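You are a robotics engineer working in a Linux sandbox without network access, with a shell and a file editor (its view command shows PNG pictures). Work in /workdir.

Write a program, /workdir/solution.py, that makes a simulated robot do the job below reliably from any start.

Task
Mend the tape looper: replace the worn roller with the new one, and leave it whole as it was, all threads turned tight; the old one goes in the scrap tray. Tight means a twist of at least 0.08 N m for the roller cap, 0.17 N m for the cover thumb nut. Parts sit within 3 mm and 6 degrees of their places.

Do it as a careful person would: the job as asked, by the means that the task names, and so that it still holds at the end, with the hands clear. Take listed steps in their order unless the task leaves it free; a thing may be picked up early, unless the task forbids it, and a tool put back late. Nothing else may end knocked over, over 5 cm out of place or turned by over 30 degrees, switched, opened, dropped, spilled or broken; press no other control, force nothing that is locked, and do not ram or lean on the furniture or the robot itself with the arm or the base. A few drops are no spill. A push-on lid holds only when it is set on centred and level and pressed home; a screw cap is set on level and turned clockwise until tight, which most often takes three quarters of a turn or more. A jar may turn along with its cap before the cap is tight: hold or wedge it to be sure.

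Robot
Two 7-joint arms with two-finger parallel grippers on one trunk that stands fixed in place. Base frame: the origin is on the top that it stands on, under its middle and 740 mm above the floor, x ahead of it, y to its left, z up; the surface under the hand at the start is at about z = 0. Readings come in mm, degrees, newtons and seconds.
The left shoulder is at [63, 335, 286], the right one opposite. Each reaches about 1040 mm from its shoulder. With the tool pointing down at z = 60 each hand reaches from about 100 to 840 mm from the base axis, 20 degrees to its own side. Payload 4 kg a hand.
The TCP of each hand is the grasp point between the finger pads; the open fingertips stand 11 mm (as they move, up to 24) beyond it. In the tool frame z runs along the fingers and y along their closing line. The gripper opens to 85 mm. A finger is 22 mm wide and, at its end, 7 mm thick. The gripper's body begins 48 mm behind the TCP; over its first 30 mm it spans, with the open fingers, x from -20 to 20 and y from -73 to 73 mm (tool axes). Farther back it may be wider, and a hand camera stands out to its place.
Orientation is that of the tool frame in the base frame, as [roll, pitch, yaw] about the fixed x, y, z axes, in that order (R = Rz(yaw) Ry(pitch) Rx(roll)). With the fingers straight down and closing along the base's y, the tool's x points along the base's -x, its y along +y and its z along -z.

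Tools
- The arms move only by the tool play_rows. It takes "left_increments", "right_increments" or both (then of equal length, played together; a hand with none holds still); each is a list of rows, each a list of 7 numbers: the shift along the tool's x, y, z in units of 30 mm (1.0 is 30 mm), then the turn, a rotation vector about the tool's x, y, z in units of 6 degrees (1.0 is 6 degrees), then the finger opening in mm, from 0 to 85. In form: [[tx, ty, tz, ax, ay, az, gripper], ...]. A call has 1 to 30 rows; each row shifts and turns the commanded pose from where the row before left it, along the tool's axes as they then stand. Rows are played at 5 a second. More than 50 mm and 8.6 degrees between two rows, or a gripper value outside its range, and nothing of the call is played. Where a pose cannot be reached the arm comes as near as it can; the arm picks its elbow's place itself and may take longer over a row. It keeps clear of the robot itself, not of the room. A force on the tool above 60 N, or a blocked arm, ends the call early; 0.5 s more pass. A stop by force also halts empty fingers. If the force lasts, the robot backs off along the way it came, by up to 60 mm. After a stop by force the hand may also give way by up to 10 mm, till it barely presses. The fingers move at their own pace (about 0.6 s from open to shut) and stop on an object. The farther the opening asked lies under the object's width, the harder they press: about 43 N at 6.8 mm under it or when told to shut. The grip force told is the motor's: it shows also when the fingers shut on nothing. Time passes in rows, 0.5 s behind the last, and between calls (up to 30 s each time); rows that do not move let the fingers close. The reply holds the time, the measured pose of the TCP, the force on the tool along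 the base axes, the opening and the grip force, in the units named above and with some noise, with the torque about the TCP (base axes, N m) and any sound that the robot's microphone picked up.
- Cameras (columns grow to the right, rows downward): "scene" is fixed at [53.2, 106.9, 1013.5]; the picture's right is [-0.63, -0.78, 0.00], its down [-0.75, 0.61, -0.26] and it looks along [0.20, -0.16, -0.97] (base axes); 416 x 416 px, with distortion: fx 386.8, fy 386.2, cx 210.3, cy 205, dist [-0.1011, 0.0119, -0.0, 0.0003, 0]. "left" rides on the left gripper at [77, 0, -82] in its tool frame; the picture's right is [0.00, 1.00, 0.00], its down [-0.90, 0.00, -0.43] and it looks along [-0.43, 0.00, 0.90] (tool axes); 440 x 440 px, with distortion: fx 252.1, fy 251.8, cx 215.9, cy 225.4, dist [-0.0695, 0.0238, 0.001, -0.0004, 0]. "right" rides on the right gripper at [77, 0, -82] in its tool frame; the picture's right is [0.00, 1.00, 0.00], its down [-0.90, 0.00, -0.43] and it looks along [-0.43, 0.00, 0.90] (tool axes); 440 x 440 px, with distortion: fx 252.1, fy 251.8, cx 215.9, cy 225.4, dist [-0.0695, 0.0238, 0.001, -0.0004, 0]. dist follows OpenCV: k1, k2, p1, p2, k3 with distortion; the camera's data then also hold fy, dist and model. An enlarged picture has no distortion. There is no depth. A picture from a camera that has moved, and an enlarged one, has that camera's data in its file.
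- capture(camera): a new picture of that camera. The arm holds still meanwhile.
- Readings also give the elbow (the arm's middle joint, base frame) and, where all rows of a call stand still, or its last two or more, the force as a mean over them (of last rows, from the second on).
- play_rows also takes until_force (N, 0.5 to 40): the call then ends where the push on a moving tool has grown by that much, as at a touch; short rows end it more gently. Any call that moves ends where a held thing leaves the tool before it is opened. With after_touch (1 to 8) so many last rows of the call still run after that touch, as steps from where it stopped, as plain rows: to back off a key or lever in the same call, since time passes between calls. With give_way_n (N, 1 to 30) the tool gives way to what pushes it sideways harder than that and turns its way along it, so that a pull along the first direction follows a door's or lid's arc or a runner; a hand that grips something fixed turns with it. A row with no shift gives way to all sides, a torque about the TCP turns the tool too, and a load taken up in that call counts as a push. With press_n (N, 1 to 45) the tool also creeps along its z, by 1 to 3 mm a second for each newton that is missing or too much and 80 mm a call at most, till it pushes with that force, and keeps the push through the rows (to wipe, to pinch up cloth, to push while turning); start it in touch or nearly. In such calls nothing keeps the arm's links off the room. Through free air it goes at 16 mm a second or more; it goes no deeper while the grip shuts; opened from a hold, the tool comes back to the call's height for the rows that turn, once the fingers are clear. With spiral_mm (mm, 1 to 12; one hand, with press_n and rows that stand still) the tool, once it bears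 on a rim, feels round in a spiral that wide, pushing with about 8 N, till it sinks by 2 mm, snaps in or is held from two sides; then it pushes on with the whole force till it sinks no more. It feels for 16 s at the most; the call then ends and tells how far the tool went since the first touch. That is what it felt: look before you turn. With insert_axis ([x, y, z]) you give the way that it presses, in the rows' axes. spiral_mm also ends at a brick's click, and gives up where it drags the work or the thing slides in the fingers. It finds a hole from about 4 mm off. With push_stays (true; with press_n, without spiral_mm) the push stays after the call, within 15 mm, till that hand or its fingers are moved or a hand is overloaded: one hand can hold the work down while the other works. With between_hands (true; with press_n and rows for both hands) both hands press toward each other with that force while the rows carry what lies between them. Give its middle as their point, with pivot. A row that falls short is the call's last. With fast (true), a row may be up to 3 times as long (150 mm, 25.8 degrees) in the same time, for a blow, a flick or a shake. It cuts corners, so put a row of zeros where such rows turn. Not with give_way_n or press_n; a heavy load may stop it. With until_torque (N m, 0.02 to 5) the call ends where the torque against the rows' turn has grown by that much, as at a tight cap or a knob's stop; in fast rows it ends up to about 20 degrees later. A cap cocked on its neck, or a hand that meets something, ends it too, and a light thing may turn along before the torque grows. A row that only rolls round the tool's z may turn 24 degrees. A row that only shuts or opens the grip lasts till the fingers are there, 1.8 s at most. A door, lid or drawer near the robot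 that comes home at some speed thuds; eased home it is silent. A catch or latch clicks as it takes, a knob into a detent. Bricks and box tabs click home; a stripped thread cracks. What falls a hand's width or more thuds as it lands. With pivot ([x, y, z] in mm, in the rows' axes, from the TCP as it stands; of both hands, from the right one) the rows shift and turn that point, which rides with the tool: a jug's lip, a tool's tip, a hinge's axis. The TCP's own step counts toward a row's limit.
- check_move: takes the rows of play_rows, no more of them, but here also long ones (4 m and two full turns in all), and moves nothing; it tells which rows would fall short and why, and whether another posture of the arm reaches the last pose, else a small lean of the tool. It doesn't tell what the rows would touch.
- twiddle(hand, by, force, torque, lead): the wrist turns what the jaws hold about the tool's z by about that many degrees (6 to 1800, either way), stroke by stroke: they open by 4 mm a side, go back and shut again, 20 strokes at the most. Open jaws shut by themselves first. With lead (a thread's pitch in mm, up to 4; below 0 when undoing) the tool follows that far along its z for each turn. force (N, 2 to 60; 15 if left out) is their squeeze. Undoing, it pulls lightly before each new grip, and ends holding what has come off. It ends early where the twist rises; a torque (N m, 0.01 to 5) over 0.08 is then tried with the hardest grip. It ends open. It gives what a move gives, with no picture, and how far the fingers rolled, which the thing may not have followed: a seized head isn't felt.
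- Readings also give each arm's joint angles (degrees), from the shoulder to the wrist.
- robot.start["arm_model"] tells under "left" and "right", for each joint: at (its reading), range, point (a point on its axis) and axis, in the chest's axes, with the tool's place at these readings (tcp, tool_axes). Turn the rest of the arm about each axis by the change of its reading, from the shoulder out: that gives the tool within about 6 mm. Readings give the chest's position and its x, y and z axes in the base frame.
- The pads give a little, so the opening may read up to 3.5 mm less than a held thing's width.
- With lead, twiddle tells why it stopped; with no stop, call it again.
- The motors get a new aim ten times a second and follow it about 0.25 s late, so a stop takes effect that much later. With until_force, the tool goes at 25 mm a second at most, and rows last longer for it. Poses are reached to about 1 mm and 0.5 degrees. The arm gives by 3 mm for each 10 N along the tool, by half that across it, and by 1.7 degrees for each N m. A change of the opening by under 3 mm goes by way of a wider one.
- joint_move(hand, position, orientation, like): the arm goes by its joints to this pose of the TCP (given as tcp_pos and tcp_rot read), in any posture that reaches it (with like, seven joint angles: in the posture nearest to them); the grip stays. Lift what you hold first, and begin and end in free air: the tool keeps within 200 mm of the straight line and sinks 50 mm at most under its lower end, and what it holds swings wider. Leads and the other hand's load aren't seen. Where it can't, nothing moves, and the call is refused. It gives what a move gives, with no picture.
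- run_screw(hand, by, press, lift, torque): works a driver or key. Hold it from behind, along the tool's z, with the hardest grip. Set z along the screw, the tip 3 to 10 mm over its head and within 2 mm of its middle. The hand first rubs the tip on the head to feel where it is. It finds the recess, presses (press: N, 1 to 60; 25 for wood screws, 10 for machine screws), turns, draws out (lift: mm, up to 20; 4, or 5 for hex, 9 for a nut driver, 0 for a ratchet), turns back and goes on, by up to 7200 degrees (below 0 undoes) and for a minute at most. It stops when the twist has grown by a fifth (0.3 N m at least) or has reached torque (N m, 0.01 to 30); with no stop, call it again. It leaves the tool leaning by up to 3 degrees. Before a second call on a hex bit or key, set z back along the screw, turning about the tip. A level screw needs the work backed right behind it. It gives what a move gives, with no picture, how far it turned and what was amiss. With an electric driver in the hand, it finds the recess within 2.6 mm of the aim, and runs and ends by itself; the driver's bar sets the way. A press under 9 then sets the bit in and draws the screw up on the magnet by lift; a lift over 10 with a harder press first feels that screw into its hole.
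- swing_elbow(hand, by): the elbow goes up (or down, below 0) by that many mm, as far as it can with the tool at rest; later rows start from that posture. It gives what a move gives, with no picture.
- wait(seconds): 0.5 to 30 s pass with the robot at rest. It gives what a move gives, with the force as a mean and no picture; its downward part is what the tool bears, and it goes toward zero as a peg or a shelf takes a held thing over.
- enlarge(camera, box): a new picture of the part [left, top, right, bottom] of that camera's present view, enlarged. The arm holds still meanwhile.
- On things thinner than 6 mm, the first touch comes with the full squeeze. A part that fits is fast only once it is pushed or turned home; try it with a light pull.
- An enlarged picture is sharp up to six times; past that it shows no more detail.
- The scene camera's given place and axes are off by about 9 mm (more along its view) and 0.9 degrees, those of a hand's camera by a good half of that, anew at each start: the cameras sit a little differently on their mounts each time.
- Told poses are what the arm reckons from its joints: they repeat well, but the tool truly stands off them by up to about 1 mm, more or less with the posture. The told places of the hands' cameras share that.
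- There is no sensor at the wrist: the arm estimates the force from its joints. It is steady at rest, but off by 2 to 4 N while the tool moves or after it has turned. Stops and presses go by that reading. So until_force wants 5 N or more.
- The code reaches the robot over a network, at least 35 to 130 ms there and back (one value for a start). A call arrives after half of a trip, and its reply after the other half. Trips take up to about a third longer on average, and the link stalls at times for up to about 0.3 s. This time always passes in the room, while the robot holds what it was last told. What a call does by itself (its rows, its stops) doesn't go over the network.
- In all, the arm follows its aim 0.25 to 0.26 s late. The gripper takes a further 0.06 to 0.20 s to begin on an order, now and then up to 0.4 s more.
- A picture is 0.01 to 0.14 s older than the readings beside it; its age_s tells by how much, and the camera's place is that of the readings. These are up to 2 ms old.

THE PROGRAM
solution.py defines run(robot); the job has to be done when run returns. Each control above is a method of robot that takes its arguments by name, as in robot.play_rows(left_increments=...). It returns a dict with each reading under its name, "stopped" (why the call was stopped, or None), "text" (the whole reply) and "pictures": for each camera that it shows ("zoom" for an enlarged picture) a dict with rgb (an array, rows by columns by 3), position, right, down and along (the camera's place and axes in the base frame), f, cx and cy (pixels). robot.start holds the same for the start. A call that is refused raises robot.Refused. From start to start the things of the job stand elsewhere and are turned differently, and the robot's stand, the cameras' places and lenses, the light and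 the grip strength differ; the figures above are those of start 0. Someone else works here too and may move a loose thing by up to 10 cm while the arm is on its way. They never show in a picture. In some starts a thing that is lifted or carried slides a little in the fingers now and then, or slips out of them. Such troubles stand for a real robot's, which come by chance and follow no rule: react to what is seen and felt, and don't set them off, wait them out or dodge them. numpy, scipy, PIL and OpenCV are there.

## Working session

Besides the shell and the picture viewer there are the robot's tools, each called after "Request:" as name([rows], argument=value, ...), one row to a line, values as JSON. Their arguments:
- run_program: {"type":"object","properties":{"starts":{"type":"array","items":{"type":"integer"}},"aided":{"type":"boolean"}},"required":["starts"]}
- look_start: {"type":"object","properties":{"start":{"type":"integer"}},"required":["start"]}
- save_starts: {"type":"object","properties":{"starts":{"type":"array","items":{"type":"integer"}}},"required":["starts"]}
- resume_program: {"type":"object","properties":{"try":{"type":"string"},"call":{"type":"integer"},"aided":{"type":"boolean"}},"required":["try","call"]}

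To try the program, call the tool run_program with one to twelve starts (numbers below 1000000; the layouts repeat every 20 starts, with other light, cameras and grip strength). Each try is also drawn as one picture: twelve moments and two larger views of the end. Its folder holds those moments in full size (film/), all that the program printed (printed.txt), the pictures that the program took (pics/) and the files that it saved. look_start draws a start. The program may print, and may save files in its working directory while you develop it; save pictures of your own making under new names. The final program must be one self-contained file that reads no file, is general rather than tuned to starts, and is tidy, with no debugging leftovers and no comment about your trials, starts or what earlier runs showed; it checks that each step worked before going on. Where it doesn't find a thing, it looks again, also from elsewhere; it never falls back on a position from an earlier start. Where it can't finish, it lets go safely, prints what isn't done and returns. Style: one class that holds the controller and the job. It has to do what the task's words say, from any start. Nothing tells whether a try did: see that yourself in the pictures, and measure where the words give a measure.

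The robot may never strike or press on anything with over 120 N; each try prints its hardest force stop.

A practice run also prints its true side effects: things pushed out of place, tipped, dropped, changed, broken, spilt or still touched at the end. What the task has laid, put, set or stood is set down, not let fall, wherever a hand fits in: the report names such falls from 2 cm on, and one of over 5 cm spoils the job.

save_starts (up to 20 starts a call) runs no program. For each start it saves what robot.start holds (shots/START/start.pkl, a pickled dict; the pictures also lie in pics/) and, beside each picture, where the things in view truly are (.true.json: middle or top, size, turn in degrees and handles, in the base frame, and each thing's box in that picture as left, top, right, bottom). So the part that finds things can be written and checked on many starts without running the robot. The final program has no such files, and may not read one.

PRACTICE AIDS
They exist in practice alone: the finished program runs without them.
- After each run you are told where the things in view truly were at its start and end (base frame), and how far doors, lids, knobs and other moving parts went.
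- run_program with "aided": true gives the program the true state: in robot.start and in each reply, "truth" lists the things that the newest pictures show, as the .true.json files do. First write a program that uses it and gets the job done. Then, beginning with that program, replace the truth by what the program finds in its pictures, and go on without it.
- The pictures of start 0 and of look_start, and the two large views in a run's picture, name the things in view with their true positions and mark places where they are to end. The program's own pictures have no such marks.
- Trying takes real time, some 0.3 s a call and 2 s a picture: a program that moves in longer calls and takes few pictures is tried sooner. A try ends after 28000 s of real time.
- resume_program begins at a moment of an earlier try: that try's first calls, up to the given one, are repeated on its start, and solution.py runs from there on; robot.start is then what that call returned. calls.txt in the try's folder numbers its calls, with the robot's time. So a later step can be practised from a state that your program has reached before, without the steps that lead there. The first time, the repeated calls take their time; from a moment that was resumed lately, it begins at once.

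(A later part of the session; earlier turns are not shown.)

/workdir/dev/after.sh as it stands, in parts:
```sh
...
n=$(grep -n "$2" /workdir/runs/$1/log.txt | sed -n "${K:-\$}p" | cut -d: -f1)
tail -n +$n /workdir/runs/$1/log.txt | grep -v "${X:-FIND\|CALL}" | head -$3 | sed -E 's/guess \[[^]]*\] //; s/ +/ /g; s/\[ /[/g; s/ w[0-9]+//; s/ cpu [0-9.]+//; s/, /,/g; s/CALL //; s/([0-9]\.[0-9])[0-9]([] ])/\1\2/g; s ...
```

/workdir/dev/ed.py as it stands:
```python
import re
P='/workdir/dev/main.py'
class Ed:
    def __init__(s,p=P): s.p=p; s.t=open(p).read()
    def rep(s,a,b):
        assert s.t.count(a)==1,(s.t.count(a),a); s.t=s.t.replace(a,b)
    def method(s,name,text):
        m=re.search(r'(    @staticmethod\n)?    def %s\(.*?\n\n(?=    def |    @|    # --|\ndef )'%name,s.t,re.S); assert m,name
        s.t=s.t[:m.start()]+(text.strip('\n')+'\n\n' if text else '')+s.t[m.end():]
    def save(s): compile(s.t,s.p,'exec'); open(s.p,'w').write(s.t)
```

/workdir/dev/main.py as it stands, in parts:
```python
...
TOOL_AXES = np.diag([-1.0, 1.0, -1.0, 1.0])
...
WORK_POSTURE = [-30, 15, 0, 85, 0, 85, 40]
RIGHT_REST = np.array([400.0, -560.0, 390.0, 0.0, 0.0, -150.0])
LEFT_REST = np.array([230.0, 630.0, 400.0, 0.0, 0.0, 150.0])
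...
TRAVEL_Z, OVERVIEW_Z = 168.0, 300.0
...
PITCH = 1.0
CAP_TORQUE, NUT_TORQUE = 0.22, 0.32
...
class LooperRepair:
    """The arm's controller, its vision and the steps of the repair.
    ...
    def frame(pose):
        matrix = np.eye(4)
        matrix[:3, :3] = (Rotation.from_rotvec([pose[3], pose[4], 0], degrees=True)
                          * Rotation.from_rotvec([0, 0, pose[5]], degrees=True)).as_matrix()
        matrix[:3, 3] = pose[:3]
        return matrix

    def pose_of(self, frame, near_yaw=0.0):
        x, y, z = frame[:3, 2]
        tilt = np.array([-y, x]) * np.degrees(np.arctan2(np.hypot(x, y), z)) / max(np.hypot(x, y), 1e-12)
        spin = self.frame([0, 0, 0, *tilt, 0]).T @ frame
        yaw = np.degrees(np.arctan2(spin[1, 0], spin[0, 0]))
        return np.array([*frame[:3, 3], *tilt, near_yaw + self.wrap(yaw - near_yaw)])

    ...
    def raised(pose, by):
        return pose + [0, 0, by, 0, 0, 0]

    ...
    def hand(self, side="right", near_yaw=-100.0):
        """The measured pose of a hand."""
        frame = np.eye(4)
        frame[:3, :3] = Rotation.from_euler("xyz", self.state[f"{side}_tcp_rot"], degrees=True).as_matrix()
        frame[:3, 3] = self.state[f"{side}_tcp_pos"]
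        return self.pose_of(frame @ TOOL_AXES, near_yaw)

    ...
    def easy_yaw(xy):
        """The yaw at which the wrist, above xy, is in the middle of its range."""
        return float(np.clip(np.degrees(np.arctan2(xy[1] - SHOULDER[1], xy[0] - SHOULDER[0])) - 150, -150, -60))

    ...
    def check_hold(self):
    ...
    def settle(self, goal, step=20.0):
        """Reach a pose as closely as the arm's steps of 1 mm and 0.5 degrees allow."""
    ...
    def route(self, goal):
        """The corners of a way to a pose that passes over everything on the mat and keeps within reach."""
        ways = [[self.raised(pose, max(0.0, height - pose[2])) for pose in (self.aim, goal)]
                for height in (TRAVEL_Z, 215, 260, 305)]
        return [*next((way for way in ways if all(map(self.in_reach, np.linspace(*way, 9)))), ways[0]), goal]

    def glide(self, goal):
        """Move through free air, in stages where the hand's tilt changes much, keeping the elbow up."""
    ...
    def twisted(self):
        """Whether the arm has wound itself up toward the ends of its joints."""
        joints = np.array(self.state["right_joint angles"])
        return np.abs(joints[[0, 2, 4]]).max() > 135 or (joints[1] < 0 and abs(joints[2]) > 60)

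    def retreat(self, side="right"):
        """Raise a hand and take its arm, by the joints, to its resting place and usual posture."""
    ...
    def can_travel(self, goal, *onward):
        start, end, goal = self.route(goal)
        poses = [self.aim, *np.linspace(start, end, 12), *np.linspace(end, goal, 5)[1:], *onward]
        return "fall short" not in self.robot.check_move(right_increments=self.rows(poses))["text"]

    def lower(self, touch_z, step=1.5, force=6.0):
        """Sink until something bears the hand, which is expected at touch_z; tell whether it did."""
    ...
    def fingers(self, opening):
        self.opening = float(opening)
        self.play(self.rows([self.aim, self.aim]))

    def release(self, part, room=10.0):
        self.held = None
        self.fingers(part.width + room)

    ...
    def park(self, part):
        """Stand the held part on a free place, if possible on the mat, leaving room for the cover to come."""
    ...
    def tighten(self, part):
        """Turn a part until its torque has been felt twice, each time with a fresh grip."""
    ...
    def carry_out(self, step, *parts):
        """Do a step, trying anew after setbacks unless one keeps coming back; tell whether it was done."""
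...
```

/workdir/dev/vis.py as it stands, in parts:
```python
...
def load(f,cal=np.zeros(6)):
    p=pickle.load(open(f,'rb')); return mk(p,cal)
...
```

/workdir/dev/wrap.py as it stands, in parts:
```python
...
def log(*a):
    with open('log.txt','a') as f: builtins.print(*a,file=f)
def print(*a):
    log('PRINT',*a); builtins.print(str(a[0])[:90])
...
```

```bash
cd /workdir; cat > /tmp/flip.py <<'E'
import re,glob
for f in sorted(glob.glob('runs/01[3-8]*/log.txt')):
    prev=None; pl=None
    for l in open(f):
        m=re.search(r' J \[([^]]*)\]',l)
        if not m: continue
        j=[float(x) for x in m.group(1).replace(',',' ').split()]
        if prev is not None and (j[5]<0)!=(prev[5]<0):
            s=lambda l: re.sub(r' F \[.*? J ',' J ',re.sub(r' +',' ',l.strip())).replace('CALL ','')[:170]
            print(f.split('/')[1]); print('  ',s(pl)); print('  ',s(l))
        prev=j; pl=l
E
python3 /tmp/flip.py | head -80; cat > /tmp/tw.py <<'E'
import re,glob,numpy as np
d=[]
for f in sorted(glob.glob('runs/01[3-8]*/log.txt')):
    prev=None
    for l in open(f):
        m=re.search(r' J \[([^]]*)\]',l)
        if not m: continue
        j=[float(x) for x in m.group(1).replace(',',' ').split()]
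        if 'by=540' in l: d.append((j[6]-prev[6],j[6],f))
        prev=j
a=np.array([x[:2] for x in d]); print(len(a)); print(np.percentile(a[:,0],[0,1,5,25,50,75,95,100])); print(np.percentile(a[:,1],[0,1,5,25,50,75,95,100]))
print(sorted(d)[:8])
E
python3 /tmp/tw.py
```

```text
018_start1008
   285 take_off/park/set_down/quarter_turn/quarter_turn/glide/move t 495.2 w835 [ 445.4 -512.1 34. 4.8 -18.2 -164.9] J [-54, 40, -26, 123, 14, 8, 37]
   286 take_off/park/set_down/quarter_turn/quarter_turn/glide/move t 496.6 w836 [ 438.4 -513.9 32. 9.6 -35.8 -164.8] J [-77, 52, -39, 133, 24, -13, 46]
018_start1008
   293 take_off/park/set_down/quarter_turn/quarter_turn/glide/move t 505.7 w845 [ 439.2 -512.8 44.2 8.7 -32.2 -165. ] J [-66, 43, -27, 131, 61, -14, 2]
   294 take_off/park/set_down/quarter_turn/quarter_turn/glide/move t 507.3 w848 [ 447.5 -509.8 42.7 2.7 -10.7 -165. ] J [-59, 44, -41, 117, 49, 27, -1]
018_start1015
   287 scrap/fetch_square/park/set_down/quarter_turn/quarter_turn/glide/move t 514.9 w822 [ 452.1 -398.7 44.5 -16. -9.4 -239.9] J [39, 44, 52, 127, -59, 21, -3]
   288 scrap/fetch_square/park/set_down/quarter_turn/quarter_turn/glide/move t 516.3 w823 [ 448.6 -392.9 41.8 -32.3 -18.3 -239.9] J [52, 50, 47, 134, -70, -2, -9]
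018_start1017
   391 fit/fetch_square/park/set_down/quarter_turn/quarter_turn/glide/move t 649.3 w1048 [ 396.6 -464.1 31.2 8.9 -16. -150.2] J [-57, 39, -29, 132, 16, 5, 50]
   392 fit/fetch_square/park/set_down/quarter_turn/quarter_turn/glide/move t 650.8 w1050 [ 393.3 -465.9 30.4 18.5 -32.4 -150.2] J [-85, 55, -44, 136, 26, -5, 60]
018_start1017
   392 fit/fetch_square/park/set_down/quarter_turn/quarter_turn/glide/move t 650.8 w1050 [ 393.3 -465.9 30.4 18.5 -32.4 -150.2] J [-85, 55, -44, 136, 26, -5, 60]
   393 fit/fetch_square/park/set_down/quarter_turn/quarter_turn/glide/move t 652.2 w1051 [ 390. -467.7 30.6 27.7 -48.8 -150.1] J [-107, 79, -54, 134, 40, 0, 70]
018_start1017
   398 fit/fetch_square/park/set_down/quarter_turn/quarter_turn/move t 657.8 w1059 [ 390.9 -466.9 43.9 27.6 -48.7 -150. ] J [-107, 77, -55, 135, 39, 1, 68]
   399 fit/fetch_square/park/set_down/quarter_turn/quarter_turn/glide/move t 659.2 w1062 [ 398.4 -462.5 44. 16.3 -28.9 -150.1] J [-80, 49, -44, 136, 24, -2, 55]
018_start1017
   399 fit/fetch_square/park/set_down/quarter_turn/quarter_turn/glide/move t 659.2 w1062 [ 398.4 -462.5 44. 16.3 -28.9 -150.1] J [-80, 49, -44, 136, 24, -2, 55]
   400 fit/fetch_square/park/set_down/quarter_turn/quarter_turn/glide/move t 661.4 w1066 [ 404.8 -459.2 42.1 5.3 -9.4 -150.1] J [-45, 35, -23, 127, 16, 15, 41]
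018_start1017
   407 fit/fetch_square/park/set_down/quarter_turn/quarter_turn/glide/move t 672.2 w1083 [ 402.7 -459.8 32. 5.3 -9.7 -149.9] J [-44, 36, -21, 128, 15, 12, 43]
   408 fit/fetch_square/park/set_down/quarter_turn/quarter_turn/glide/move t 673.6 w1085 [ 394.1 -465.2 31.9 16.6 -29.2 -149.9] J [-80, 51, -42, 136, 24, -4, 58]
018_start1017
   408 fit/fetch_square/park/set_down/quarter_turn/quarter_turn/glide/move t 673.6 w1085 [ 394.1 -465.2 31.9 16.6 -29.2 -149.9] J [-80, 51, -42, 136, 24, -4, 58]
   409 fit/fetch_square/park/set_down/quarter_turn/quarter_turn/glide/move t 675.0 w1086 [ 385.7 -470.1 30.9 27.4 -48.6 -150.2] J [-108, 79, -54, 134, 40, 1, 69]
018_start1017
   414 fit/fetch_square/park/set_down/quarter_turn/quarter_turn/move t 684.7 w1098 [ 385.4 -470.4 45. 28.3 -48.4 -150. ] J [-108, 77, -56, 134, 25, 4, 82]
   415 fit/fetch_square/park/set_down/quarter_turn/quarter_turn/glide/move t 686.2 w1101 [ 392.8 -466.2 43.5 16.9 -29.1 -150. ] J [-83, 50, -45, 135, 12, -1, 69]
018_start1017
   415 fit/fetch_square/park/set_down/quarter_turn/quarter_turn/glide/move t 686.2 w1101 [ 392.8 -466.2 43.5 16.9 -29.1 -150. ] J [-83, 50, -45, 135, 12, -1, 69]
   416 fit/fetch_square/park/set_down/quarter_turn/quarter_turn/glide/move t 687.6 w1103 [ 400.5 -462. 43. 5.8 -9.8 -150. ] J [-46, 34, -22, 127, 10, 14, 49]
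159
[-203.   -138.56  -96.3   -55.5   -13.     -5.5    12.1    24.  ]
[-144.   -82.   -33.1    4.    29.    51.5   72.    86. ]
[(-203.0, -144.0, 'runs/018_start31/log.txt'), (-149.0, -77.0, 'runs/014_start20/log.txt'), (-131.0, -82.0, 'runs/014_start20/log.txt'), (-126.0, -82.0, 'runs/014_start22/log.txt'), (-120.0, -62.0, 'runs/018_start1008/log.txt'), (-105.0, -34.0, 'runs/014_start46/log.txt'), (-100.0, -42.0, 'runs/014_start30/log.txt'), (-99.0, -33.0, 'runs/013_start18/log.txt')]
```

```bash
cd /workdir; for r in 018_start1006 018_start1017 018_start31; do echo $r; grep "by=540" runs/$r/log.txt | sed -E 's/ +/ /g; s/fit.*lead=1.0//; s/ F \[[^]]*\]//; s/ cpu [0-9.]+//' | cut -c1-330; done; grep -n "was stopped" -B4 runs/018_start1000/log.txt | sed -E 's/ +/ /g' | cut -c1-260
```

```text
018_start1006
447 CALL  t 699.4 w1185 [264.4 53.8 108.2 -0.5 0.2 -99. ] Tz 0.18 g 37.8 0.1 J [52, 33, -15, 104, 11, 45, 9] the twist at the wrist rose to the torque asked for fingers rolled: 124.0 strokes: 3 [('cap', -20.0), ('nut', 139.0), ('nut', 165.0)]
450 CALL  t 713.6 w1210 [263.5 53.9 109.6 0.1 0.1 -37.6] Tz 0.25 g 37.8 0.1 J [24, 50, -64, 104, 51, 62, 35] the twist at the wrist rose to the torque asked for fingers rolled: 2.0 strokes: 2 [('cap', -20.0), ('nut', 139.0), ('nut', 165.0)]
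563 CALL  t 899.1 w1535 [269. -6.8 129. 0. 0.3 -18.9] Tz 0.1 g 37.1 0.1 J [21, 35, -53, 112, 36, 51, 69] the twist at the wrist rose to the torque asked for fingers rolled: 31.0 strokes: 2 [('cap', -21.0), ('nut', 139.0), ('nut', -64.0)]
566 CALL  t 913.9 w1566 [267.9 -7. 129.3 -0.1 0. -54.6] Tz 0.13 g 37.1 0.1 J [27, 31, -42, 112, 28, 48, 40] the twist at the wrist rose to the torque asked for fingers rolled: 17.0 strokes: 2 [('cap', -21.0), ('nut', 139.0), ('nut', -68.0)]
640 CALL  t 1060.2 w1862 [ 268.2 150.2 129.6 -0.1 0.1 -102.7] Tz -0.13 g 37.1 0.0 J [62, 39, -8, 85, 6, 56, 6] the twist at the wrist rose to the torque asked for fingers rolled: 72.0 strokes: 3 [('cap', -21.0), ('nut', -144.0), ('nut', -68.0)]
645 CALL  t 1077.3 w1894 [268.1 150.9 129.4 0.1 0.2 -41.5] Tz -0.1 g 37.1 0.1 J [36, 53, -59, 84, 47, 70, 37] the twist at the wrist rose to the torque asked for fingers rolled: 17.0 strokes: 2 [('cap', -21.0), ('nut', -144.0), ('nut', -68.0)]
018_start1017
474 CALL  t 795.9 w1293 [215.4 -45. 109.3 -0.7 -0.2 -97.8] Tz 0.02 g 37.7 0.2 J [39, 24, -30, 124, 21, 37, -1] the twist at the wrist rose to the torque asked for fingers rolled: 119.0 strokes: 3 [('cap', -106.0), ('nut', 161.0), ('nut', 178.0)]
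477 CALL  t 810.5 w1314 [215.6 -45.4 109.4 0. -0.1 -33.5] Tz -0.03 g 37.7 0.2 J [12, 46, -76, 124, 56, 58, 26] the twist at the wrist rose to the torque asked for fingers rolled: 2.0 strokes: 2 [('cap', -106.0), ('nut', 161.0), ('nut', 178.0)]
616 CALL  t 1035.8 w1718 [ 221. -105.7 129.1 -0.1 -0.2 -38.3] Tz -0.04 g 37.2 0.1 J [15, 20, -49, 131, 25, 39, 60] the twist at the wrist rose to the torque asked for fingers rolled: 42.0 strokes: 2 [('cap', -106.0), ('nut', 161.0), ('nut', -113.0)]
619 CALL  t 1049.7 w1748 [ 220.9 -105.6 129. -0.1 -0.1 -44.4] Tz 0.12 g 37.2 0.0 J [16, 20, -47, 131, 24, 38, 55] the twist at the wrist rose to the torque asked for fingers rolled: 1.0 strokes: 2 [('cap', -106.0), ('nut', 161.0), ('nut', -117.0)]
719 CALL  t 1239.3 w2109 [220.1 51.5 129. 0. -0.1 3.2] Tz 0.03 g 37.2 0.1 J [27, 45, -65, 106, 47, 61, 72] the twist at the wrist rose to the torque asked for fingers rolled: 27.0 strokes: 2 [('cap', -106.0), ('nut', 108.0), ('nut', -117.0)]
724 CALL  t 1255.6 w2133 [221.2 51.3 129.3 -0.2 -0.1 -29.5] Tz 0.07 g 37.2 0.0 J [31, 40, -56, 106, 40, 56, 45] the twist at the wrist rose to the torque asked for fingers rolled: 2.0 strokes: 2 [('cap', -106.0), ('nut', 106.0), ('nut', -117.0)]
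018_start31
497 CALL  t 785.8 w1277 [ 265.5 5.3 108.3 -0.4 0.1 -110.8] Tz 0.05 g 37.6 0.0 J [35, 32, -34, 112, 25, 44, -14] the twist at the wrist rose to the torque asked for fingers rolled: 120.0 strokes: 3 [('cap', -30.0), ('nut', 106.0), ('nut', 136.0)]
500 CALL  t 800.9 w1300 [266.1 4. 109.6 -0.1 0. -47.6] Tz -0.13 g 37.6 0.0 J [13, 58, -81, 111, 62, 71, 15] the twist at the wrist rose to the torque asked for fingers rolled: 2.0 strokes: 2 [('cap', -30.0), ('nut', 106.0), ('nut', 136.0)]
609 CALL  t 1033.2 w1746 [269.1 -55.9 126.9 0.5 -0.3 65.3] Tz 0.1 g 37.2 0.1 J [82, 23, 38, 122, -21, 41, -144] fingers rolled: 433.0 strokes: 8 [('nut', 106.0), ('nut', -156.0)]
244-250 CALL park/set_down/quarter_turn/quarter_turn/settle/move t 465.9 w775 [ 347.9 -280.2 34.1 55.8 0.3 -89.8] F [0.3, -0.4, -1.5] Tz -0.05 g 33.6 0.1 J [-58, 62, -31, 122, -27, 38, 151] 
245-251 CALL park/set_down/quarter_turn/quarter_turn/grip/fingers t 467.0 w776 [ 347.9 -280.2 34. 55.8 0.3 -89.8] F [0.6, -0.8, -1.8] Tz -0.02 g 24.8 39.8 J [-58, 62, -31, 122, -27, 38, 151] 
246-252 CALL park/set_down/quarter_turn/quarter_turn/move t 468.4 w777 [ 348.3 -280.3 53.3 55.8 0.3 -89.8] F [-0.8, -1.1, -3.5] Tz -0.42 g 0.0 31.8 J [-59, 59, -32, 123, -27, 40, 149] 
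247-253 CALL park/set_down/quarter_turn/quarter_turn/glide/move t 469.2 w779 [ 348.3 -280.2 53. 55.6 0.3 -89.8] F [0.0, -2.0, -3.1] Tz -0.24 g 0.0 32.0 J [-59, 59, -32, 123, -27, 40, 149] stopped in row 1 (right hand): the held thing left the tool
248:PRINT Setback: the arm was stopped (stopped in row 1 (right hand): the held thing left the tool; the commanded pose is now the measured one).
```

```bash
cd /workdir; grep -n twiddle runs/018_start31/calls.txt | cut -c1-400; grep -n "609" runs/018_start31/log.txt | cut -c1-600 | tail -2; for r in runs/01[3-8]*/; do echo -n "$(basename $r):$(grep -E "unscrew/grip/fingers" $r/log.txt | head -1 | sed -E 's/.* g [0-9.]+ ([0-9.]+).*/\1/') "; done; cat dev/wrap.py | head -80
```

```text
497:497 785.8 s twiddle
500:500 800.9 s twiddle
609:609 1033.2 s twiddle
185:183 CALL take_off/fetch/descend/settle/move  t 338.1 w609 [ 345.1 -162.5   58.6   -0.    -0.  -123.2] F [2.1, 2.8, 0.1] Tz -0.02 g 35.2 0.1 J [-7, 42, -54, 126, 56, 41, -29] 
733:609 CALL fit/screw_on/tighten/tighten by=540 force=15 torque=0.32 lead=1.0 t 1033.2 w1746 [269.1 -55.9 126.9   0.5  -0.3  65.3] F [1.7, 3.6, -0.7] Tz 0.1 g 37.2 0.1 J [82, 23, 38, 122, -21, 41, -144]  fingers rolled: 433.0 strokes: 8 [('nut', 106.0), ('nut', -156.0)]
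013_start0:41.7 013_start1:34.0 013_start12:37.4 013_start13:41.4 013_start14:36.6 013_start17:38.6 013_start18:31.0 013_start4:34.2 013_start5:39.4 013_start6:32.5 013_start7:35.8 013_start9:42.8 014_start20:41.9 014_start21:42.0 014_start22:38.7 014_start23:34.8 014_start26:34.3 014_start28:42.6 014_start30:39.2 014_start31:31.3 014_start35:39.1 014_start36:39.7 014_start39:36.3 014_start46:32.8 016_start1002: 016_start1005: 016_start1006: 016_start1012: 016_start1017: 016_start31: 017_start1000:37.6 017_start1002:35.4 017_start1003:40.5 017_start1005:40.5 017_start1006:39.2 017_start1008:35.4 017_start1010:39.2 017_start1015:40.4 017_start1016:41.7 017_start1017:34.1 017_start23:34.9 017_start31:31.8 018_start1000:37.6 018_start1002:35.7 018_start1005:40.6 018_start1006:39.2 018_start1008:34.7 018_start1010:39.3 018_start1015:39.9 018_start1017:34.5 018_start23:35.4 018_start31:31.6 
# ---------------- development wrapper ----------------
import builtins, time, pickle, sys, traceback
np.set_printoptions(suppress=True, precision=2, linewidth=200)
def log(*a):
    with open('log.txt','a') as f: builtins.print(*a,file=f)
def print(*a):
    log('PRINT',*a); builtins.print(str(a[0])[:90])
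NAMES={id(v):k for k,v in list(globals().items()) if isinstance(v,list)}
class Spy:
    def __init__(s,r): s.r=r; s.start=r.start; s.Refused=r.Refused; s.n=0; s.t0=time.time(); s.truth=None
    def __getattr__(s,name):
        def f(**k):
            if s.n>=CAP_CALLS: builtins.print('CALL CAP'); raise SystemExit
            try: o=getattr(s.r,name)(**k); s.n+=1
            except s.Refused as e: log(s.n,'REFUSED',name,str(e)[:300]); raise
            who='/'.join(fr.name for fr in traceback.extract_stack()[:-1] if fr.name in vars(LooperRepair) and fr.name not in('run','carry_out','play'))
            if name in('capture','enlarge'):
                s.truth=o.get('truth')
                for p in o['pictures'].values(): p['n']=s.n
            elif name=='check_move':
                if 'fall short' in o['text']: log(s.n,'CHECK',who,o['text'][:200])
            else:
                kk=' '.join(f'{a}={b}' for a,b in k.items() if 'increments' not in a and a!='hand')
                extra=[l[:150] for l in o['text'].split('\n') if not l.startswith(('left_','right_','chest','time','stopped','left joints','right joints'))]
                if name=='twiddle' or 'tighten/release' in who: extra.append([(t['name'][-3:],t['yaw']) for t in o.get('truth') or [] if t['name'][-3:] in('nut','cap')])
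                old=s.job.state; s.job.state=o; h=s.job.hand(); s.job.state=old
                log(s.n,'CALL',who,kk,'t',o['time'],'w%.0f'%(time.time()-s.t0),h.round(1),'F',o['right_force'],'Tz',o['right_wrist_torque'][2],'g',o['right_opening'],o['right_grip_force'],'J',[round(a) for a in o['right_joint angles']],(o['stopped'] or '').replace('the force on the tool changed by as much as was asked','FORCE').split('; the commanded')[0][:200],*extra)
            return o
        return f
class Dev(LooperRepair):
    def find(s,view,shape,guesses,span,step,slack):
        t=time.process_time(); pose,score=super().find(view,shape,guesses,span,step,slack)
        who=sys._getframe(1).f_code.co_name; n=view.picture.get('n'); s.k=getattr(s,'k',0)+1
        tr=[t for t in (s.robot.truth or []) if 'centre' in t and np.hypot(*(np.array(t['centre'][:2])-pose[:2]))<12]
        log(n,'FIND',s.k,who,NAMES.get(id(shape)),len(guesses),'guess',guesses[0][:3].round(1),'->',pose,'score %.2f'%score,'cpu %.1f'%(time.process_time()-t),[(t['name'][-6:],t['centre'],t['tilt']) for t in tr] or '')
        pickle.dump(dict(picture=view.picture,eye=view.eye,axes=view.axes,who=who,shape=NAMES.get(id(shape)),args=(guesses,span,step,slack),pose=pose,score=score,hand=s.hand(),truth=s.robot.truth),open(f'f{s.k:03d}.pkl','wb'))
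        return pose,score
    def sight_held(s,part):
        b=s.pose_of(part.in_hand); super().sight_held(part); log(s.robot.n,'HELD',part.name,b,'->',s.pose_of(part.in_hand))
    def examine(s,part,guess,span,camera='right'):
        r=super().examine(part,guess,span,camera); log(s.robot.n,'EXAM',part.name,camera,r[0],'%.2f'%r[1]); return r
    def spots(s,part,camera):
        r=super().spots(part,camera); log(s.robot.n,'SPOTS',*[p[:3].round() for p in r]); return r
    def tighten(s,part):
        super().tighten(part)
    def find_tray(s,view):
        ok=super().find_tray(view); log(s.robot.n,'TRAY',ok,s.tray); return ok
    def carry_out(s,step,*parts):
        log(s.robot.n,'STEP',step.__name__,*[p.name for p in parts],'t',s.state['time'],'looper',s.looper)
        st={k:getattr(s,k) for k in('aim','opening','corrections','mount','looper','tray','mat','mat_size','bare','backdrop','lenses')}
        st['parts']=[(p.pose,p.wound) for p in s.parts]; pickle.dump(st,open(f'state{s.robot.n}.pkl','wb'))
        if step.__name__==STOP_AT: raise SystemExit
        ok=super().carry_out(step,*parts)
        if step.__name__=='survey': log('CAL',s.corrections,'mat',s.mat,s.mat_size)
        return ok
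STOP_AT=None; CAP_CALLS=1000
def run(robot):
    spy=Spy(robot); job=spy.job=Dev(spy)
    try: job.run()
    except SystemExit: pass
    except Exception as e: log(traceback.format_exc()); builtins.print('CRASH',repr(e)[:80])
```

```bash
cd /workdir; sed -n 350,356p runs/018_start1015/calls.txt; (cat dev/main.py; cat <<'E'
def run(robot):
    job=LooperRepair.__new__(LooperRepair); job.robot=robot; job.state=robot.start; job.opening=0.0; job.held=None
    def jm(pose,like=None):
        pose=np.array(pose,float)
        angles = Rotation.from_matrix((job.frame(pose) @ TOOL_AXES)[:3, :3]).as_euler("xyz", degrees=True)
        try:
            job.state=robot.joint_move(hand='right',position=pose[:3].tolist(),orientation=angles.tolist(),**({'like':like} if like else {}))
            print('ok',pose.round(),like,job.state['time'],np.round(job.state['right_joint angles']),job.state['right_opening']); return True
        except robot.Refused as e: print('refused',pose.round(),like,str(e)[:60]); return False
    print(job.state['right_joint angles'])
    for p in ([560,-335,390,0,0,-150],[560,-335,390,0,0,-180],[560,-335,390,0,0,-90],[600,-450,300,0,0,-150]):
        if jm(p,WORK_POSTURE): return
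    jm(RIGHT_REST)
    if jm(RIGHT_REST,WORK_POSTURE): return
    for lean in (30,50,70):
        p=job.pose((400+310*np.sin(np.radians(lean))*0.83,-560-310*np.sin(np.radians(lean))*0.55),700-310*np.cos(np.radians(lean)),-214,lean)
        if jm(p,WORK_POSTURE): break
    jm(RIGHT_REST,WORK_POSTURE)
E
) > solution.py
```

```text
350 603.3 s play_rows
351 605.3 s play_rows
352 605.4 s enlarge
353 608.5 s play_rows
354 609.5 s play_rows
355 610.4 s play_rows
356 611.4 s play_rows
```

Request:
resume_program(try="018_start1015", call=353, aided=true)

```text
start 1015: the program ran to its end; ended at 625 s after 10 calls; force stops 0; side effects: tl roller is still touched; picture: runs/019_start1015/film.png
truly, at the start (base frame, mm): new roller middle [221.0, -327.0, 17.0], turned 76.0 degrees; roller cover middle [270.0, -76.0, 109.0], turned -90.0 degrees; cover thumb nut middle [270.0, 2.0, 110.0], turned -90.0 degrees; cover thumb nut middle [270.0, -155.0, 110.0], turned -90.0 degrees; scrap tray top [405.0, 200.0, 13.0], turned -90.0 degrees; tape looper leaflet middle [624.0, -100.0, 133.0], turned -90.0 degrees; scrap tray middle [405.0, 200.0, 20.0], turned -90.0 degrees; tape looper middle [310.0, -70.0, 61.0], turned -90.0 degrees; repair project board middle [340.0, -70.0, 5.0], turned -90.0 degrees
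truly, at the end (base frame, mm): new roller middle [403.0, -559.0, 368.0], turned 106.0 degrees; roller cover middle [287.0, 186.0, 20.0], turned -90.0 degrees; roller cap middle [390.0, -382.0, 16.0], turned 157.0 degrees; cover thumb nut middle [218.0, 121.0, 17.0], turned 160.0 degrees; cover thumb nut middle [396.0, -315.0, 17.0], turned 108.0 degrees; worn roller middle [405.0, 201.0, 21.0], turned 43.0 degrees; scrap tray top [405.0, 200.0, 13.0], turned -90.0 degrees
[-79.8, 26.7, -113.7, 98.8, -167.8, -108.8, 143.3]
refused [ 560. -335.  390.    0.    0. -150.] [-30, 15, 0, 85, 0, 85, 40] it found no way there; nothing moved
refused [ 560. -335.  390.    0.    0. -180.] [-30, 15, 0, 85, 0, 85, 40] it found no way there; nothing moved
refused [ 560. -335.  390.    0.    0.  -90.] [-30, 15, 0, 85, 0, 85, 40] it found no way there; nothing moved
refused [ 600. -450.  300.    0.    0. -150.] [-30, 15, 0, 85, 0, 85, 40] it found no way there; nothing moved
ok [ 400. -560.  390.    0.    0. -150.] None 624.7 [ -79.   36.  -90.   74. -142. -102. -151.] 31.2
refused [ 400. -560.  390.    0.    0. -150.] [-30, 15, 0, 85, 0, 85, 40] it found no way there; nothing moved
refused [ 529. -645.  432.  -17.  -25. -214.] [-30, 15, 0, 85, 0, 85, 40] it found no way there; nothing moved
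refused [ 597. -691.  501.  -28.  -41. -214.] [-30, 15, 0, 85, 0, 85, 40] it found no way there; nothing moved
refused [ 642. -720.  594.  -39.  -58. -214.] [-30, 15, 0, 85, 0, 85, 40] it found no way there; nothing moved
refused [ 400. -560.  390.    0.    0. -150.] [-30, 15, 0, 85, 0, 85, 40] it found no way there; nothing moved
```

```bash
cd /workdir; cat > /tmp/e.py <<'E'
import sys; sys.path.insert(0,'dev')
from ed import Ed
e=Ed()
e.rep('''LEFT_REST = np.array([230.0, 630.0, 400.0, 0.0, 0.0, 150.0])
''','''LEFT_REST = np.array([230.0, 630.0, 400.0, 0.0, 0.0, 150.0])
STRAIGHT_WRIST = np.array([600.0, -335.0, 390.0, 0.0, -52.0, -180.0])
''')
e.method('hand','''    def hand(self, side="right"):
        """The measured pose of a hand, with a yaw that tells which way round the wrist has turned."""
        frame = np.eye(4)
        frame[:3, :3] = Rotation.from_euler("xyz", self.state[f"{side}_tcp_rot"], degrees=True).as_matrix()
        frame[:3, 3] = self.state[f"{side}_tcp_pos"]
        return self.pose_of(frame @ TOOL_AXES, self.easy_yaw(frame[:2, 3]) + self.state[f"{side}_joint angles"][6] - 30)
''')
e.rep("error = self.hand(near_yaw=goal[5]) - goal","error = self.pose_of(self.frame(self.hand()), goal[5]) - goal")
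e.method('twisted','''    def twisted(self):
        """Whether the arm has wound itself up toward the ends of its joints."""
        joints = np.array(self.state["right_joint angles"])
        return (np.abs(joints[::2]) > [135, 135, 105, 168]).any() or (joints[1] < 0 and abs(joints[2]) > 60)
''')
e.method('retreat','''    def retreat(self, side="right"):
        """Raise a hand and take its arm, by the joints, to its resting place and usual posture."""
        low = self.hand(side)
        rise = RIGHT_REST[2] - low[2]
        rows = self.rows(np.linspace(low, self.raised(low, rise), 2 + int(abs(rise) / 30)))
        self.state = self.robot.play_rows(**{f"{side}_increments": rows})
        self.aim = self.hand()
        if side == "left":
            return self.joint_move(LEFT_REST, hand="left")
        try:
            self.joint_move(RIGHT_REST, like=WORK_POSTURE)
        except self.robot.Refused:
            self.joint_move(STRAIGHT_WRIST)
            for pose in (STRAIGHT_WRIST, RIGHT_REST):
                self.joint_move(pose, like=WORK_POSTURE)

    def joint_move(self, pose, hand="right", **options):
        angles = Rotation.from_matrix((self.frame(pose) @ TOOL_AXES)[:3, :3]).as_euler("xyz", degrees=True)
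        self.state = self.robot.joint_move(hand=hand, position=pose[:3].tolist(), orientation=angles.tolist(),
                                           **options)
        self.aim = self.hand()
''')
e.save()
E
cp dev/main.py dev/main_v4.py; python3 /tmp/e.py; grep -n "near_yaw=" dev/main.py; (cat dev/main.py; cat <<'E'
def run(robot):
    job=LooperRepair.__new__(LooperRepair); job.robot=robot; job.state=robot.start; job.opening=0.0; job.held=None
    jm=job.joint_move
    def j(*a,**k):
        try: jm(*a,**k); print('ok',job.state['time'],np.round(job.state['right_joint angles']),job.state['right_opening'],job.hand().round())
        except robot.Refused: print('refused'); raise
    job.joint_move=j
    job.retreat()
E
) > solution.py; python3 -c "
import pickle
s=pickle.load(open('shots/1000/start.pkl','rb')); print([(j['range']) for j in s['arm_model']['right']['joints']] if 'joints' in s['arm_model']['right'] else s['arm_model']['right'])"
```

```text
127:    def pose_of(self, frame, near_yaw=0.0):
146:    def compose(self, pose, local, near_yaw=0.0):
{'at': [8.63, 22.96, -32.63, 80.67, 12.37, 79.9, 138.6], 'range': [[-175.0, 175.0], [-126.0, 126.0], [-175.0, 175.0], [2.0, 145.0], [-175.0, 175.0], [-117.0, 117.0], [-175.0, 175.0]], 'point': [[60.0, -330.0, -128.3], [60.8, -335.3, 0.0], [142.9, -329.3, 193.8], [220.1, -312.2, 388.8], [370.2, -171.8, 353.7], [448.4, -102.7, 335.2], [448.4, -102.6, 167.7]], 'axis': [[0.0, 0.0, 1.0], [-0.1501, 0.9887, 0.0], [-0.3856, -0.0585, -0.9208], [-0.6173, 0.7581, 0.2103], [-0.7392, -0.6504, 0.1749], [-0.6607, 0.7507, -0.0006], [-0.0007, 0.0001, 1.0]], 'slides': [False, False, False, False, False, False, False], 'tcp': [448.5, -102.6, 25.7], 'tool_axes': [[-1.0, 0.0008, -0.0007], [0.0008, 1.0, -0.0001], [0.0007, -0.0001, -1.0]]}
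```

Request:
resume_program(try="018_start1015", call=353, aided=true)

```text
start 1015: the program crashed; ended at 615 s after 4 calls; force stops 0; side effects: tl roller is still touched; picture: runs/020_start1015/film.png
truly, at the start (base frame, mm): new roller middle [221.0, -327.0, 17.0], turned 76.0 degrees; roller cover middle [270.0, -76.0, 109.0], turned -90.0 degrees; cover thumb nut middle [270.0, 2.0, 110.0], turned -90.0 degrees; cover thumb nut middle [270.0, -155.0, 110.0], turned -90.0 degrees; scrap tray top [405.0, 200.0, 13.0], turned -90.0 degrees; tape looper leaflet middle [624.0, -100.0, 133.0], turned -90.0 degrees; scrap tray middle [405.0, 200.0, 20.0], turned -90.0 degrees; tape looper middle [310.0, -70.0, 61.0], turned -90.0 degrees; repair project board middle [340.0, -70.0, 5.0], turned -90.0 degrees
truly, at the end (base frame, mm): new roller middle [619.0, -335.0, 379.0], turned 85.0 degrees; roller cover middle [287.0, 186.0, 20.0], turned -90.0 degrees; roller cap middle [390.0, -382.0, 16.0], turned 157.0 degrees; cover thumb nut middle [218.0, 121.0, 17.0], turned 160.0 degrees; cover thumb nut middle [396.0, -315.0, 17.0], turned 108.0 degrees; worn roller middle [405.0, 201.0, 21.0], turned 43.0 degrees; scrap tray top [405.0, 200.0, 13.0], turned -90.0 degrees; tape looper leaflet middle [624.0, -100.0, 133.0], turned -90.0 degrees
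refused
ok 614.8 [ -48.   65. -126.  111.  -78.  -94.  113.] 31.2 [ 600. -335.  390.   -0.  -52. -180.]
refused
Traceback (most recent call last):
  File "solution.py", line 271, in retreat
    self.joint_move(RIGHT_REST, like=WORK_POSTURE)
    ~~~~~~~~~~~~~~~^^^^^^^^^^^^^^^^^^^^^^^^^^^^^^^
  File "solution.py", line 1282, in j
    try: jm(*a,**k); print('ok',job.state['time'],np.round(job.state['right_joint angles']),job.state['right_opening'],job.hand().round())
         ~~^^^^^^^^
  File "solution.py", line 279, in joint_move
    self.state = self.robot.joint_move(hand=hand, position=pose[:3].tolist(), orientation=angles.tolist(),
                 ~~~~~~~~~~~~~~~~~~~~~^^^^^^^^^^^^^^^^^^^^^^^^^^^^^^^^^^^^^^^^^^^^^^^^^^^^^^^^^^^^^^^^^^^^
Refused: it found no way there; nothing moved

During handling of the above exception, another exception occurred:

Traceback (most recent call last):
  File "solution.py", line 1285, in run
    job.retreat()
    ~~~~~~~~~~~^^
  File "solution.py", line 275, in retreat
    self.joint_move(pose, like=WORK_POSTURE)
    ~~~~~~~~~~~~~~~^^^^^^^^^^^^^^^^^^^^^^^^^
  File "solution.py", line 1282, in j
    try: jm(*a,**k); print('ok',job.state['time'],np.round(job.state['right_joint angles']),job.state['right_opening'],job.hand().round())
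         ~~^^^^^^^^
  File "solution.py", line 279, in joint_move
    self.state = self.robot.joint_move(hand=hand, position=pose[:3].tolist(), orientation=angles.tolist(),
                 ~~~~~~~~~~~~~~~~~~~~~^^^^^^^^^^^^^^^^^^^^^^^^^^^^^^^^^^^^^^^^^^^^^^^^^^^^^^^^^^^^^^^^^^^^
Refused: it found no way there; nothing moved
```

```bash
cd /workdir; cat > /tmp/e.py <<'E'
import sys; sys.path.insert(0,'dev')
from ed import Ed
e=Ed()
e.rep('''STRAIGHT_WRIST = np.array([600.0, -335.0, 390.0, 0.0, -52.0, -180.0])
''','')
e.rep('''            self.joint_move(STRAIGHT_WRIST)
            for pose in (STRAIGHT_WRIST, RIGHT_REST):
                self.joint_move(pose, like=WORK_POSTURE)

    def joint_move(self, pose, hand="right", **options):
        angles = Rotation.from_matrix((self.frame(pose) @ TOOL_AXES)[:3, :3]).as_euler("xyz", degrees=True)
        self.state = self.robot.joint_move(hand=hand, position=pose[:3].tolist(), orientation=angles.tolist(),
                                           **options)
        self.aim = self.hand()
''','''            self.unwind()

    def unwind(self):
        """Take the arm to its usual posture by way of a nearly straight wrist, which can roll on the spot."""
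        roll, bend, spin = self.state["right_joint angles"][4:]
        for wrist in ([roll, 12 * np.sign(bend), spin], [0, 12, 0], [0, 67, 30]):
            angles = np.r_[UNWIND_POSTURE, wrist]
            self.joint_move(self.tool_at(angles), like=angles.tolist())
        self.joint_move(self.frame(RIGHT_REST) @ TOOL_AXES, like=WORK_POSTURE)

    def tool_at(self, angles):
        """The right tool's frame at the given joint angles."""
        arm = self.robot.start["arm_model"]["right"]
        frame = np.eye(4)
        frame[:3] = np.c_[np.transpose(arm["tool_axes"]), arm["tcp"]]
        for angle, at, point, axis in reversed(list(zip(angles, arm["at"], arm["point"], arm["axis"]))):
            turn = Rotation.from_rotvec(np.multiply(axis, angle - at), degrees=True).as_matrix()
            frame[:3] = np.c_[turn, point - turn @ point] @ frame
        frame[:3, 3] += self.state["chest position"]
        return frame

    def joint_move(self, tool, hand="right", **options):
        angles = Rotation.from_matrix(tool[:3, :3]).as_euler("xyz", degrees=True)
        self.state = self.robot.joint_move(hand=hand, position=tool[:3, 3].tolist(), orientation=angles.tolist(),
                                           **options)
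        self.aim = self.hand()
''')
e.rep('self.joint_move(LEFT_REST, hand="left")','self.joint_move(self.frame(LEFT_REST) @ TOOL_AXES, "left")')
e.rep('self.joint_move(RIGHT_REST, like=WORK_POSTURE)','self.joint_move(self.frame(RIGHT_REST) @ TOOL_AXES, like=WORK_POSTURE)')
e.rep('WORK_POSTURE = [-30, 15, 0, 85, 0, 85, 40]','WORK_POSTURE, UNWIND_POSTURE = [-30, 15, 0, 85, 0, 85, 40], [0, 0, 0, 113]')
e.save()
E
python3 /tmp/e.py; (cat dev/main.py; cat <<'E'
def run(robot):
    job=LooperRepair.__new__(LooperRepair); job.robot=robot; job.state=robot.start; job.opening=0.0; job.held=None
    jm=job.joint_move
    print('arm_model' in robot.start, job.tool_at(job.state['right_joint angles']).round(2), (job.frame(job.hand())@TOOL_AXES).round(2))
    def j(*a,**k):
        try: jm(*a,**k); print('ok',job.state['time'],np.round(job.state['right_joint angles']),job.state['right_opening'],job.hand().round())
        except robot.Refused: print('refused'); raise
    job.joint_move=j
    try: job.retreat()
    except robot.Refused: pass
E
) > solution.py
```

```text
(no output)
```

Request:
resume_program(try="018_start1015", call=353, aided=true)

```text
start 1015: the program ran to its end; ended at 616 s after 4 calls; force stops 0; side effects: tl roller is still touched; picture: runs/021_start1015/film.png
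truly, at the start (base frame, mm): new roller middle [221.0, -327.0, 17.0], turned 76.0 degrees; roller cover middle [270.0, -76.0, 109.0], turned -90.0 degrees; cover thumb nut middle [270.0, 2.0, 110.0], turned -90.0 degrees; cover thumb nut middle [270.0, -155.0, 110.0], turned -90.0 degrees; scrap tray top [405.0, 200.0, 13.0], turned -90.0 degrees; tape looper leaflet middle [624.0, -100.0, 133.0], turned -90.0 degrees; scrap tray middle [405.0, 200.0, 20.0], turned -90.0 degrees; tape looper middle [310.0, -70.0, 61.0], turned -90.0 degrees; repair project board middle [340.0, -70.0, 5.0], turned -90.0 degrees
truly, at the end (base frame, mm): new roller middle [623.0, -346.0, 398.0], turned 68.0 degrees; roller cover middle [287.0, 186.0, 20.0], turned -90.0 degrees; roller cap middle [390.0, -382.0, 16.0], turned 157.0 degrees; cover thumb nut middle [218.0, 121.0, 17.0], turned 160.0 degrees; cover thumb nut middle [396.0, -315.0, 17.0], turned 108.0 degrees; worn roller middle [405.0, 201.0, 21.0], turned 43.0 degrees; scrap tray top [405.0, 200.0, 13.0], turned -90.0 degrees; tape looper leaflet middle [624.0, -100.0, 133.0], turned -90.0 degrees
True [[ 9.400e-01  1.000e-02 -3.500e-01  2.246e+02]
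 [ 1.000e-02 -1.000e+00 -0.000e+00 -3.278e+02]
 [-3.500e-01 -0.000e+00 -9.400e-01  3.896e+02]
 [ 0.000e+00  0.000e+00  0.000e+00  1.000e+00]] [[ 9.400e-01  1.000e-02 -3.500e-01  2.245e+02]
 [ 1.000e-02 -1.000e+00 -0.000e+00 -3.281e+02]
 [-3.500e-01 -0.000e+00 -9.400e-01  3.894e+02]
 [ 0.000e+00  0.000e+00  0.000e+00  1.000e+00]]
refused
ok 615.8 [ -10.    0.  -10.  113. -168.  -12.  144.] 31.2 [ 604. -344.  407.   -3.  -55. -206.]
refused
```

```bash
cd /workdir; cat > /tmp/e.py <<'E'
import sys; sys.path.insert(0,'dev')
from ed import Ed
e=Ed()
e.rep('''        for wrist in ([roll, 12 * np.sign(bend), spin], [0, 12, 0], [0, 67, 30]):
''','''        for wrist in [*np.linspace([roll, 12 * np.sign(bend), spin], [0, 12, 30], 4), [0, 67, 30]]:
''')
e.rep('[0, 0, 0, 113]','[0, 8, 0, 105]')
e.save()
E
python3 /tmp/e.py; (cat dev/main.py; cat <<'E'
def run(robot):
    job=LooperRepair.__new__(LooperRepair); job.robot=robot; job.state=robot.start; job.opening=0.0; job.held=None
    jm=job.joint_move
    def j(*a,**k):
        try: jm(*a,**k); print('ok',job.state['time'],np.round(job.state['right_joint angles']),job.state['right_opening'],job.hand().round())
        except robot.Refused as e: print('refused',e,np.round(k['like'])); raise
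    job.joint_move=j
    try: job.retreat()
    except robot.Refused: pass
E
) > solution.py
```

```text
(no output)
```

Request:
resume_program(try="018_start1015", call=353, aided=true)

```text
start 1015: the program ran to its end; ended at 634 s after 8 calls; force stops 0; side effects: tl roller is still touched; picture: runs/022_start1015/film.png
truly, at the start (base frame, mm): new roller middle [221.0, -327.0, 17.0], turned 76.0 degrees; roller cover middle [270.0, -76.0, 109.0], turned -90.0 degrees; cover thumb nut middle [270.0, 2.0, 110.0], turned -90.0 degrees; cover thumb nut middle [270.0, -155.0, 110.0], turned -90.0 degrees; scrap tray top [405.0, 200.0, 13.0], turned -90.0 degrees; tape looper leaflet middle [624.0, -100.0, 133.0], turned -90.0 degrees; scrap tray middle [405.0, 200.0, 20.0], turned -90.0 degrees; tape looper middle [310.0, -70.0, 61.0], turned -90.0 degrees; repair project board middle [340.0, -70.0, 5.0], turned -90.0 degrees
truly, at the end (base frame, mm): new roller middle [403.0, -559.0, 368.0], turned 106.0 degrees; roller cover middle [287.0, 186.0, 20.0], turned -90.0 degrees; roller cap middle [390.0, -382.0, 16.0], turned 157.0 degrees; cover thumb nut middle [218.0, 121.0, 17.0], turned 160.0 degrees; cover thumb nut middle [396.0, -315.0, 17.0], turned 108.0 degrees; worn roller middle [405.0, 201.0, 21.0], turned 43.0 degrees; scrap tray top [405.0, 200.0, 13.0], turned -90.0 degrees
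refused it found no way there; nothing moved [-30  15   0  85   0  85  40]
ok 615.8 [  -5.    8.   -6.  105. -163.  -12.  139.] 31.2 [ 662. -342.  404.   -3.  -55. -206.]
ok 619.3 [  -1.    8.   -1.  105. -112.   -4.  105.] 31.2 [ 689. -349.  452.   -5.  -65. -189.]
ok 623.1 [  2.   8.   2. 105. -63.   4.  75.] 31.2 [ 687. -311.  448.    4.  -65. -166.]
ok 627.0 [  2.   8.   3. 105.  -1.  12.  31.] 31.2 [ 662. -328.  402.   -0.  -55. -150.]
ok 630.6 [  2.   8.   2. 105.  -0.  67.  30.] 31.2 [ 408. -328.  270.   -0.    0. -150.]
ok 633.6 [-47.  14. -18.  76.   5.  91.  60.] 31.2 [ 400. -560.  390.   -0.    0. -150.]
```

```bash
cd /workdir; cat > /tmp/e.py <<'E'
import sys; sys.path.insert(0,'dev')
from ed import Ed
e=Ed()
e.rep('[0, 8, 0, 105]','[0, 3, 0, 108]')
e.method('retreat','''    def retreat(self, side="right"):
        """Raise a hand and take its arm, by the joints, to its resting place and usual posture."""
        for _ in range(3):
            low = self.hand(side)
            rise = RIGHT_REST[2] - low[2]
            rows = self.rows(np.linspace(low, self.raised(low, rise), 2 + int(abs(rise) / 30)))
            self.state = self.robot.play_rows(**{f"{side}_increments": rows})
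            self.aim = self.hand()
            self.check_hold()
            if self.hand(side)[2] > TRAVEL_Z + 50:
                break
            self.state = self.robot.swing_elbow(hand=side, by=150)
        else:
            raise RuntimeError(f"the {side} hand does not come up")
        if side == "left":
            return self.joint_move(self.frame(LEFT_REST) @ TOOL_AXES, side)
        try:
            self.joint_move(self.frame(RIGHT_REST) @ TOOL_AXES, like=WORK_POSTURE)
        except self.robot.Refused:
            self.unwind()
''')
e.method('rise','''    def rise(self):
        clear = self.route(self.aim)[0]
        if self.twisted() or not self.can_travel(clear):
            self.retreat()
        else:
            self.glide(clear)
''')
e.method('tighten','''    def tighten(self, part):
        """Turn a part until its torque has been felt twice, asking for less margin if the fingers slip."""
        felt = 0
        for count in range(7):
            torque = part.torque + TORQUE_MARGIN * max(0.4, 0.75 ** (count - felt))
            self.release(part, 8.0)
            self.settle(self.pose(part.pose, part.seat + part.hold, self.easy_yaw(part.pose) + 60))
            self.state = self.robot.twiddle(hand="right", by=400, force=15, torque=torque, lead=PITCH)
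            self.aim, self.opening = self.hand(), self.state["right_opening"]
            felt += "torque asked for" in (self.state["stopped"] or "")
            if felt == 2:
                part.wound = 360.0 * part.turns
                return
        raise RuntimeError(f"the {part.name} does not get tight")
''')
e.rep('CAP_TORQUE, NUT_TORQUE = 0.22, 0.32','CAP_TORQUE, NUT_TORQUE, TORQUE_MARGIN = 0.08, 0.17, 0.14')
e.method('withdraw','''    def let_go(self):
        """Lower whatever is still held until it rests, and open the fingers."""
        if self.held:
            self.aim = self.hand()
            self.lower(self.held.hold + self.held.half, 5.0)
            self.release(self.held)

    def withdraw(self):
        """Put down whatever is held and take the hand clear; tell whether that was done."""
        self.carry_out(self.back_off)
        self.carry_out(lambda: self.held and self.park(self.held))
        return self.carry_out(self.let_go) and self.carry_out(self.retreat)
''')
e.rep("if not self.carry_out(self.withdraw):","if not self.withdraw():")
e.save()
E
python3 /tmp/e.py; sed -n 345,850p dev/main.py | head -0; python3 -c "import ast;ast.parse(open('dev/main.py').read())"; cat dev/drop.py; grep -h "by=540" runs/01[348]*/log.txt | sed -E 's/.*torque=([0-9.]+).*J \[[^]]*\] (.*) fingers rolled: ([-0-9.]+).*/\1 \3 \2/' | awk '{k=$1" "($3==""?"none":"felt"); a[k]=a[k]" "int($2)} END{for(k in a) print k": "a[k]}'
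```

```text
# ---------------- development: let parts fall, or lay them wrongly, to exercise the recovery ----------------
class Dropper(Spy):
    def __getattr__(s,name):
        f=Spy.__getattr__(s,name)
        if name!='play_rows': return f
        def g(**k):
            part=s.job.held; st=[fr.name for fr in traceback.extract_stack()]
            if part and 'right_increments' in k and 'travel' in st and s.drops.count(part.name)<MAXDROP:
                rows=[list(r) for r in k['right_increments']]
                if s.rng.random()<RATE*len(rows):
                    i=int(s.rng.integers(len(rows))); rows=rows[:min(i+4,22)]+[[0]*7 for _ in range(8)]
                    for r in rows[i:i+4]: r[6]=part.width+16
                    s.drops.append(part.name); log(s.n+1,'DROP',part.name); k['right_increments']=rows
            return f(**k)
        return g
class Messy(Dev):
    mess=0
    def quarters(s,part): return s.mess or super().quarters(part)
    def placings(s,part,xy,floor,leans=(0,)):
        m=s.mess; s.mess=2*(m>0); r=super().placings(part,xy,floor,leans); s.mess=m; return r
    def quarter_turn(s,part,on_side): super().quarter_turn(part,(on_side+s.mess)%2)
    def upset(s,part,n):
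        s.fetch_square(part); s.mess=n
        try: s.park(part)
        finally: s.mess=0
    def right(s,part): s.fetch_square(part); s.park(part)
def run(robot):
    key=round(robot.start['left_tcp_pos'][0]+robot.start['left_tcp_pos'][1])
    messy=any(abs(key-m)<1.5 for m in MESSY)
    spy=(Spy if messy else Dropper)(robot); s=spy.job=Messy(spy); spy.drops=[]; spy.rng=np.random.default_rng(key+SEED)
    try:
        if not messy: return s.run()
        s.carry_out(s.survey)
        def test(part,ns):
            for n in ns:
                def upset(part): s.upset(part,n)
                if not(s.carry_out(upset,part) and s.carry_out(s.right,part)): raise SystemExit
        for p in (*s.nuts,s.cover): s.carry_out(s.take_off,p)
        test(s.cap,(2,3,2))
    except SystemExit: pass
    except Exception as e: log(traceback.format_exc()); builtins.print('CRASH',repr(e)[:80])
0.22 felt:  120 2 119 2 120 2 130 2 143 12 120 2 95 2 126 2 149 2 120 8 119 2 122 2 99 2 123 2 99 2 122 2 123 13 120 2 124 2 97 2 119 2 124 2 147 2 119 2 119 2 124 2 120 2
0.32 felt:  41 8 31 21 47 2 11 0 52 2 2 17 39 17 11 2 310 2 73 21 109 1 37 11 1 2 27 2 361 11 73 2 32 2 27 2 21 1 526 347 41 1 21 2 42 1 470 347 37 17 41 21 11 16 21 1 312 2 21 2 72 45 71 17 52 11 95 2 72 1 72 17 41 1 41 292 37 2 37 2 72 17 37 73 31 17 72 17 129 22 37 17 488 17 47 1 42 1 27 2 11 22 21 2
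0.32 none:  433
```

```bash
cd /workdir; cat > /tmp/e.py <<'E'
import sys; sys.path.insert(0,'dev')
from ed import Ed
e=Ed()
e.rep('''        self.carry_out(lambda: self.held and self.park(self.held))
''','''        if self.held:
            self.carry_out(self.take_off, self.held)
''')
e.save()
E
python3 /tmp/e.py; cat dev/main.py dev/wrap.py > solution.py; python3 -m pyflakes dev/main.py 2>&1 | head; awk 'length>120' dev/main.py
```

```text
python3.13: No module named pyflakes
```

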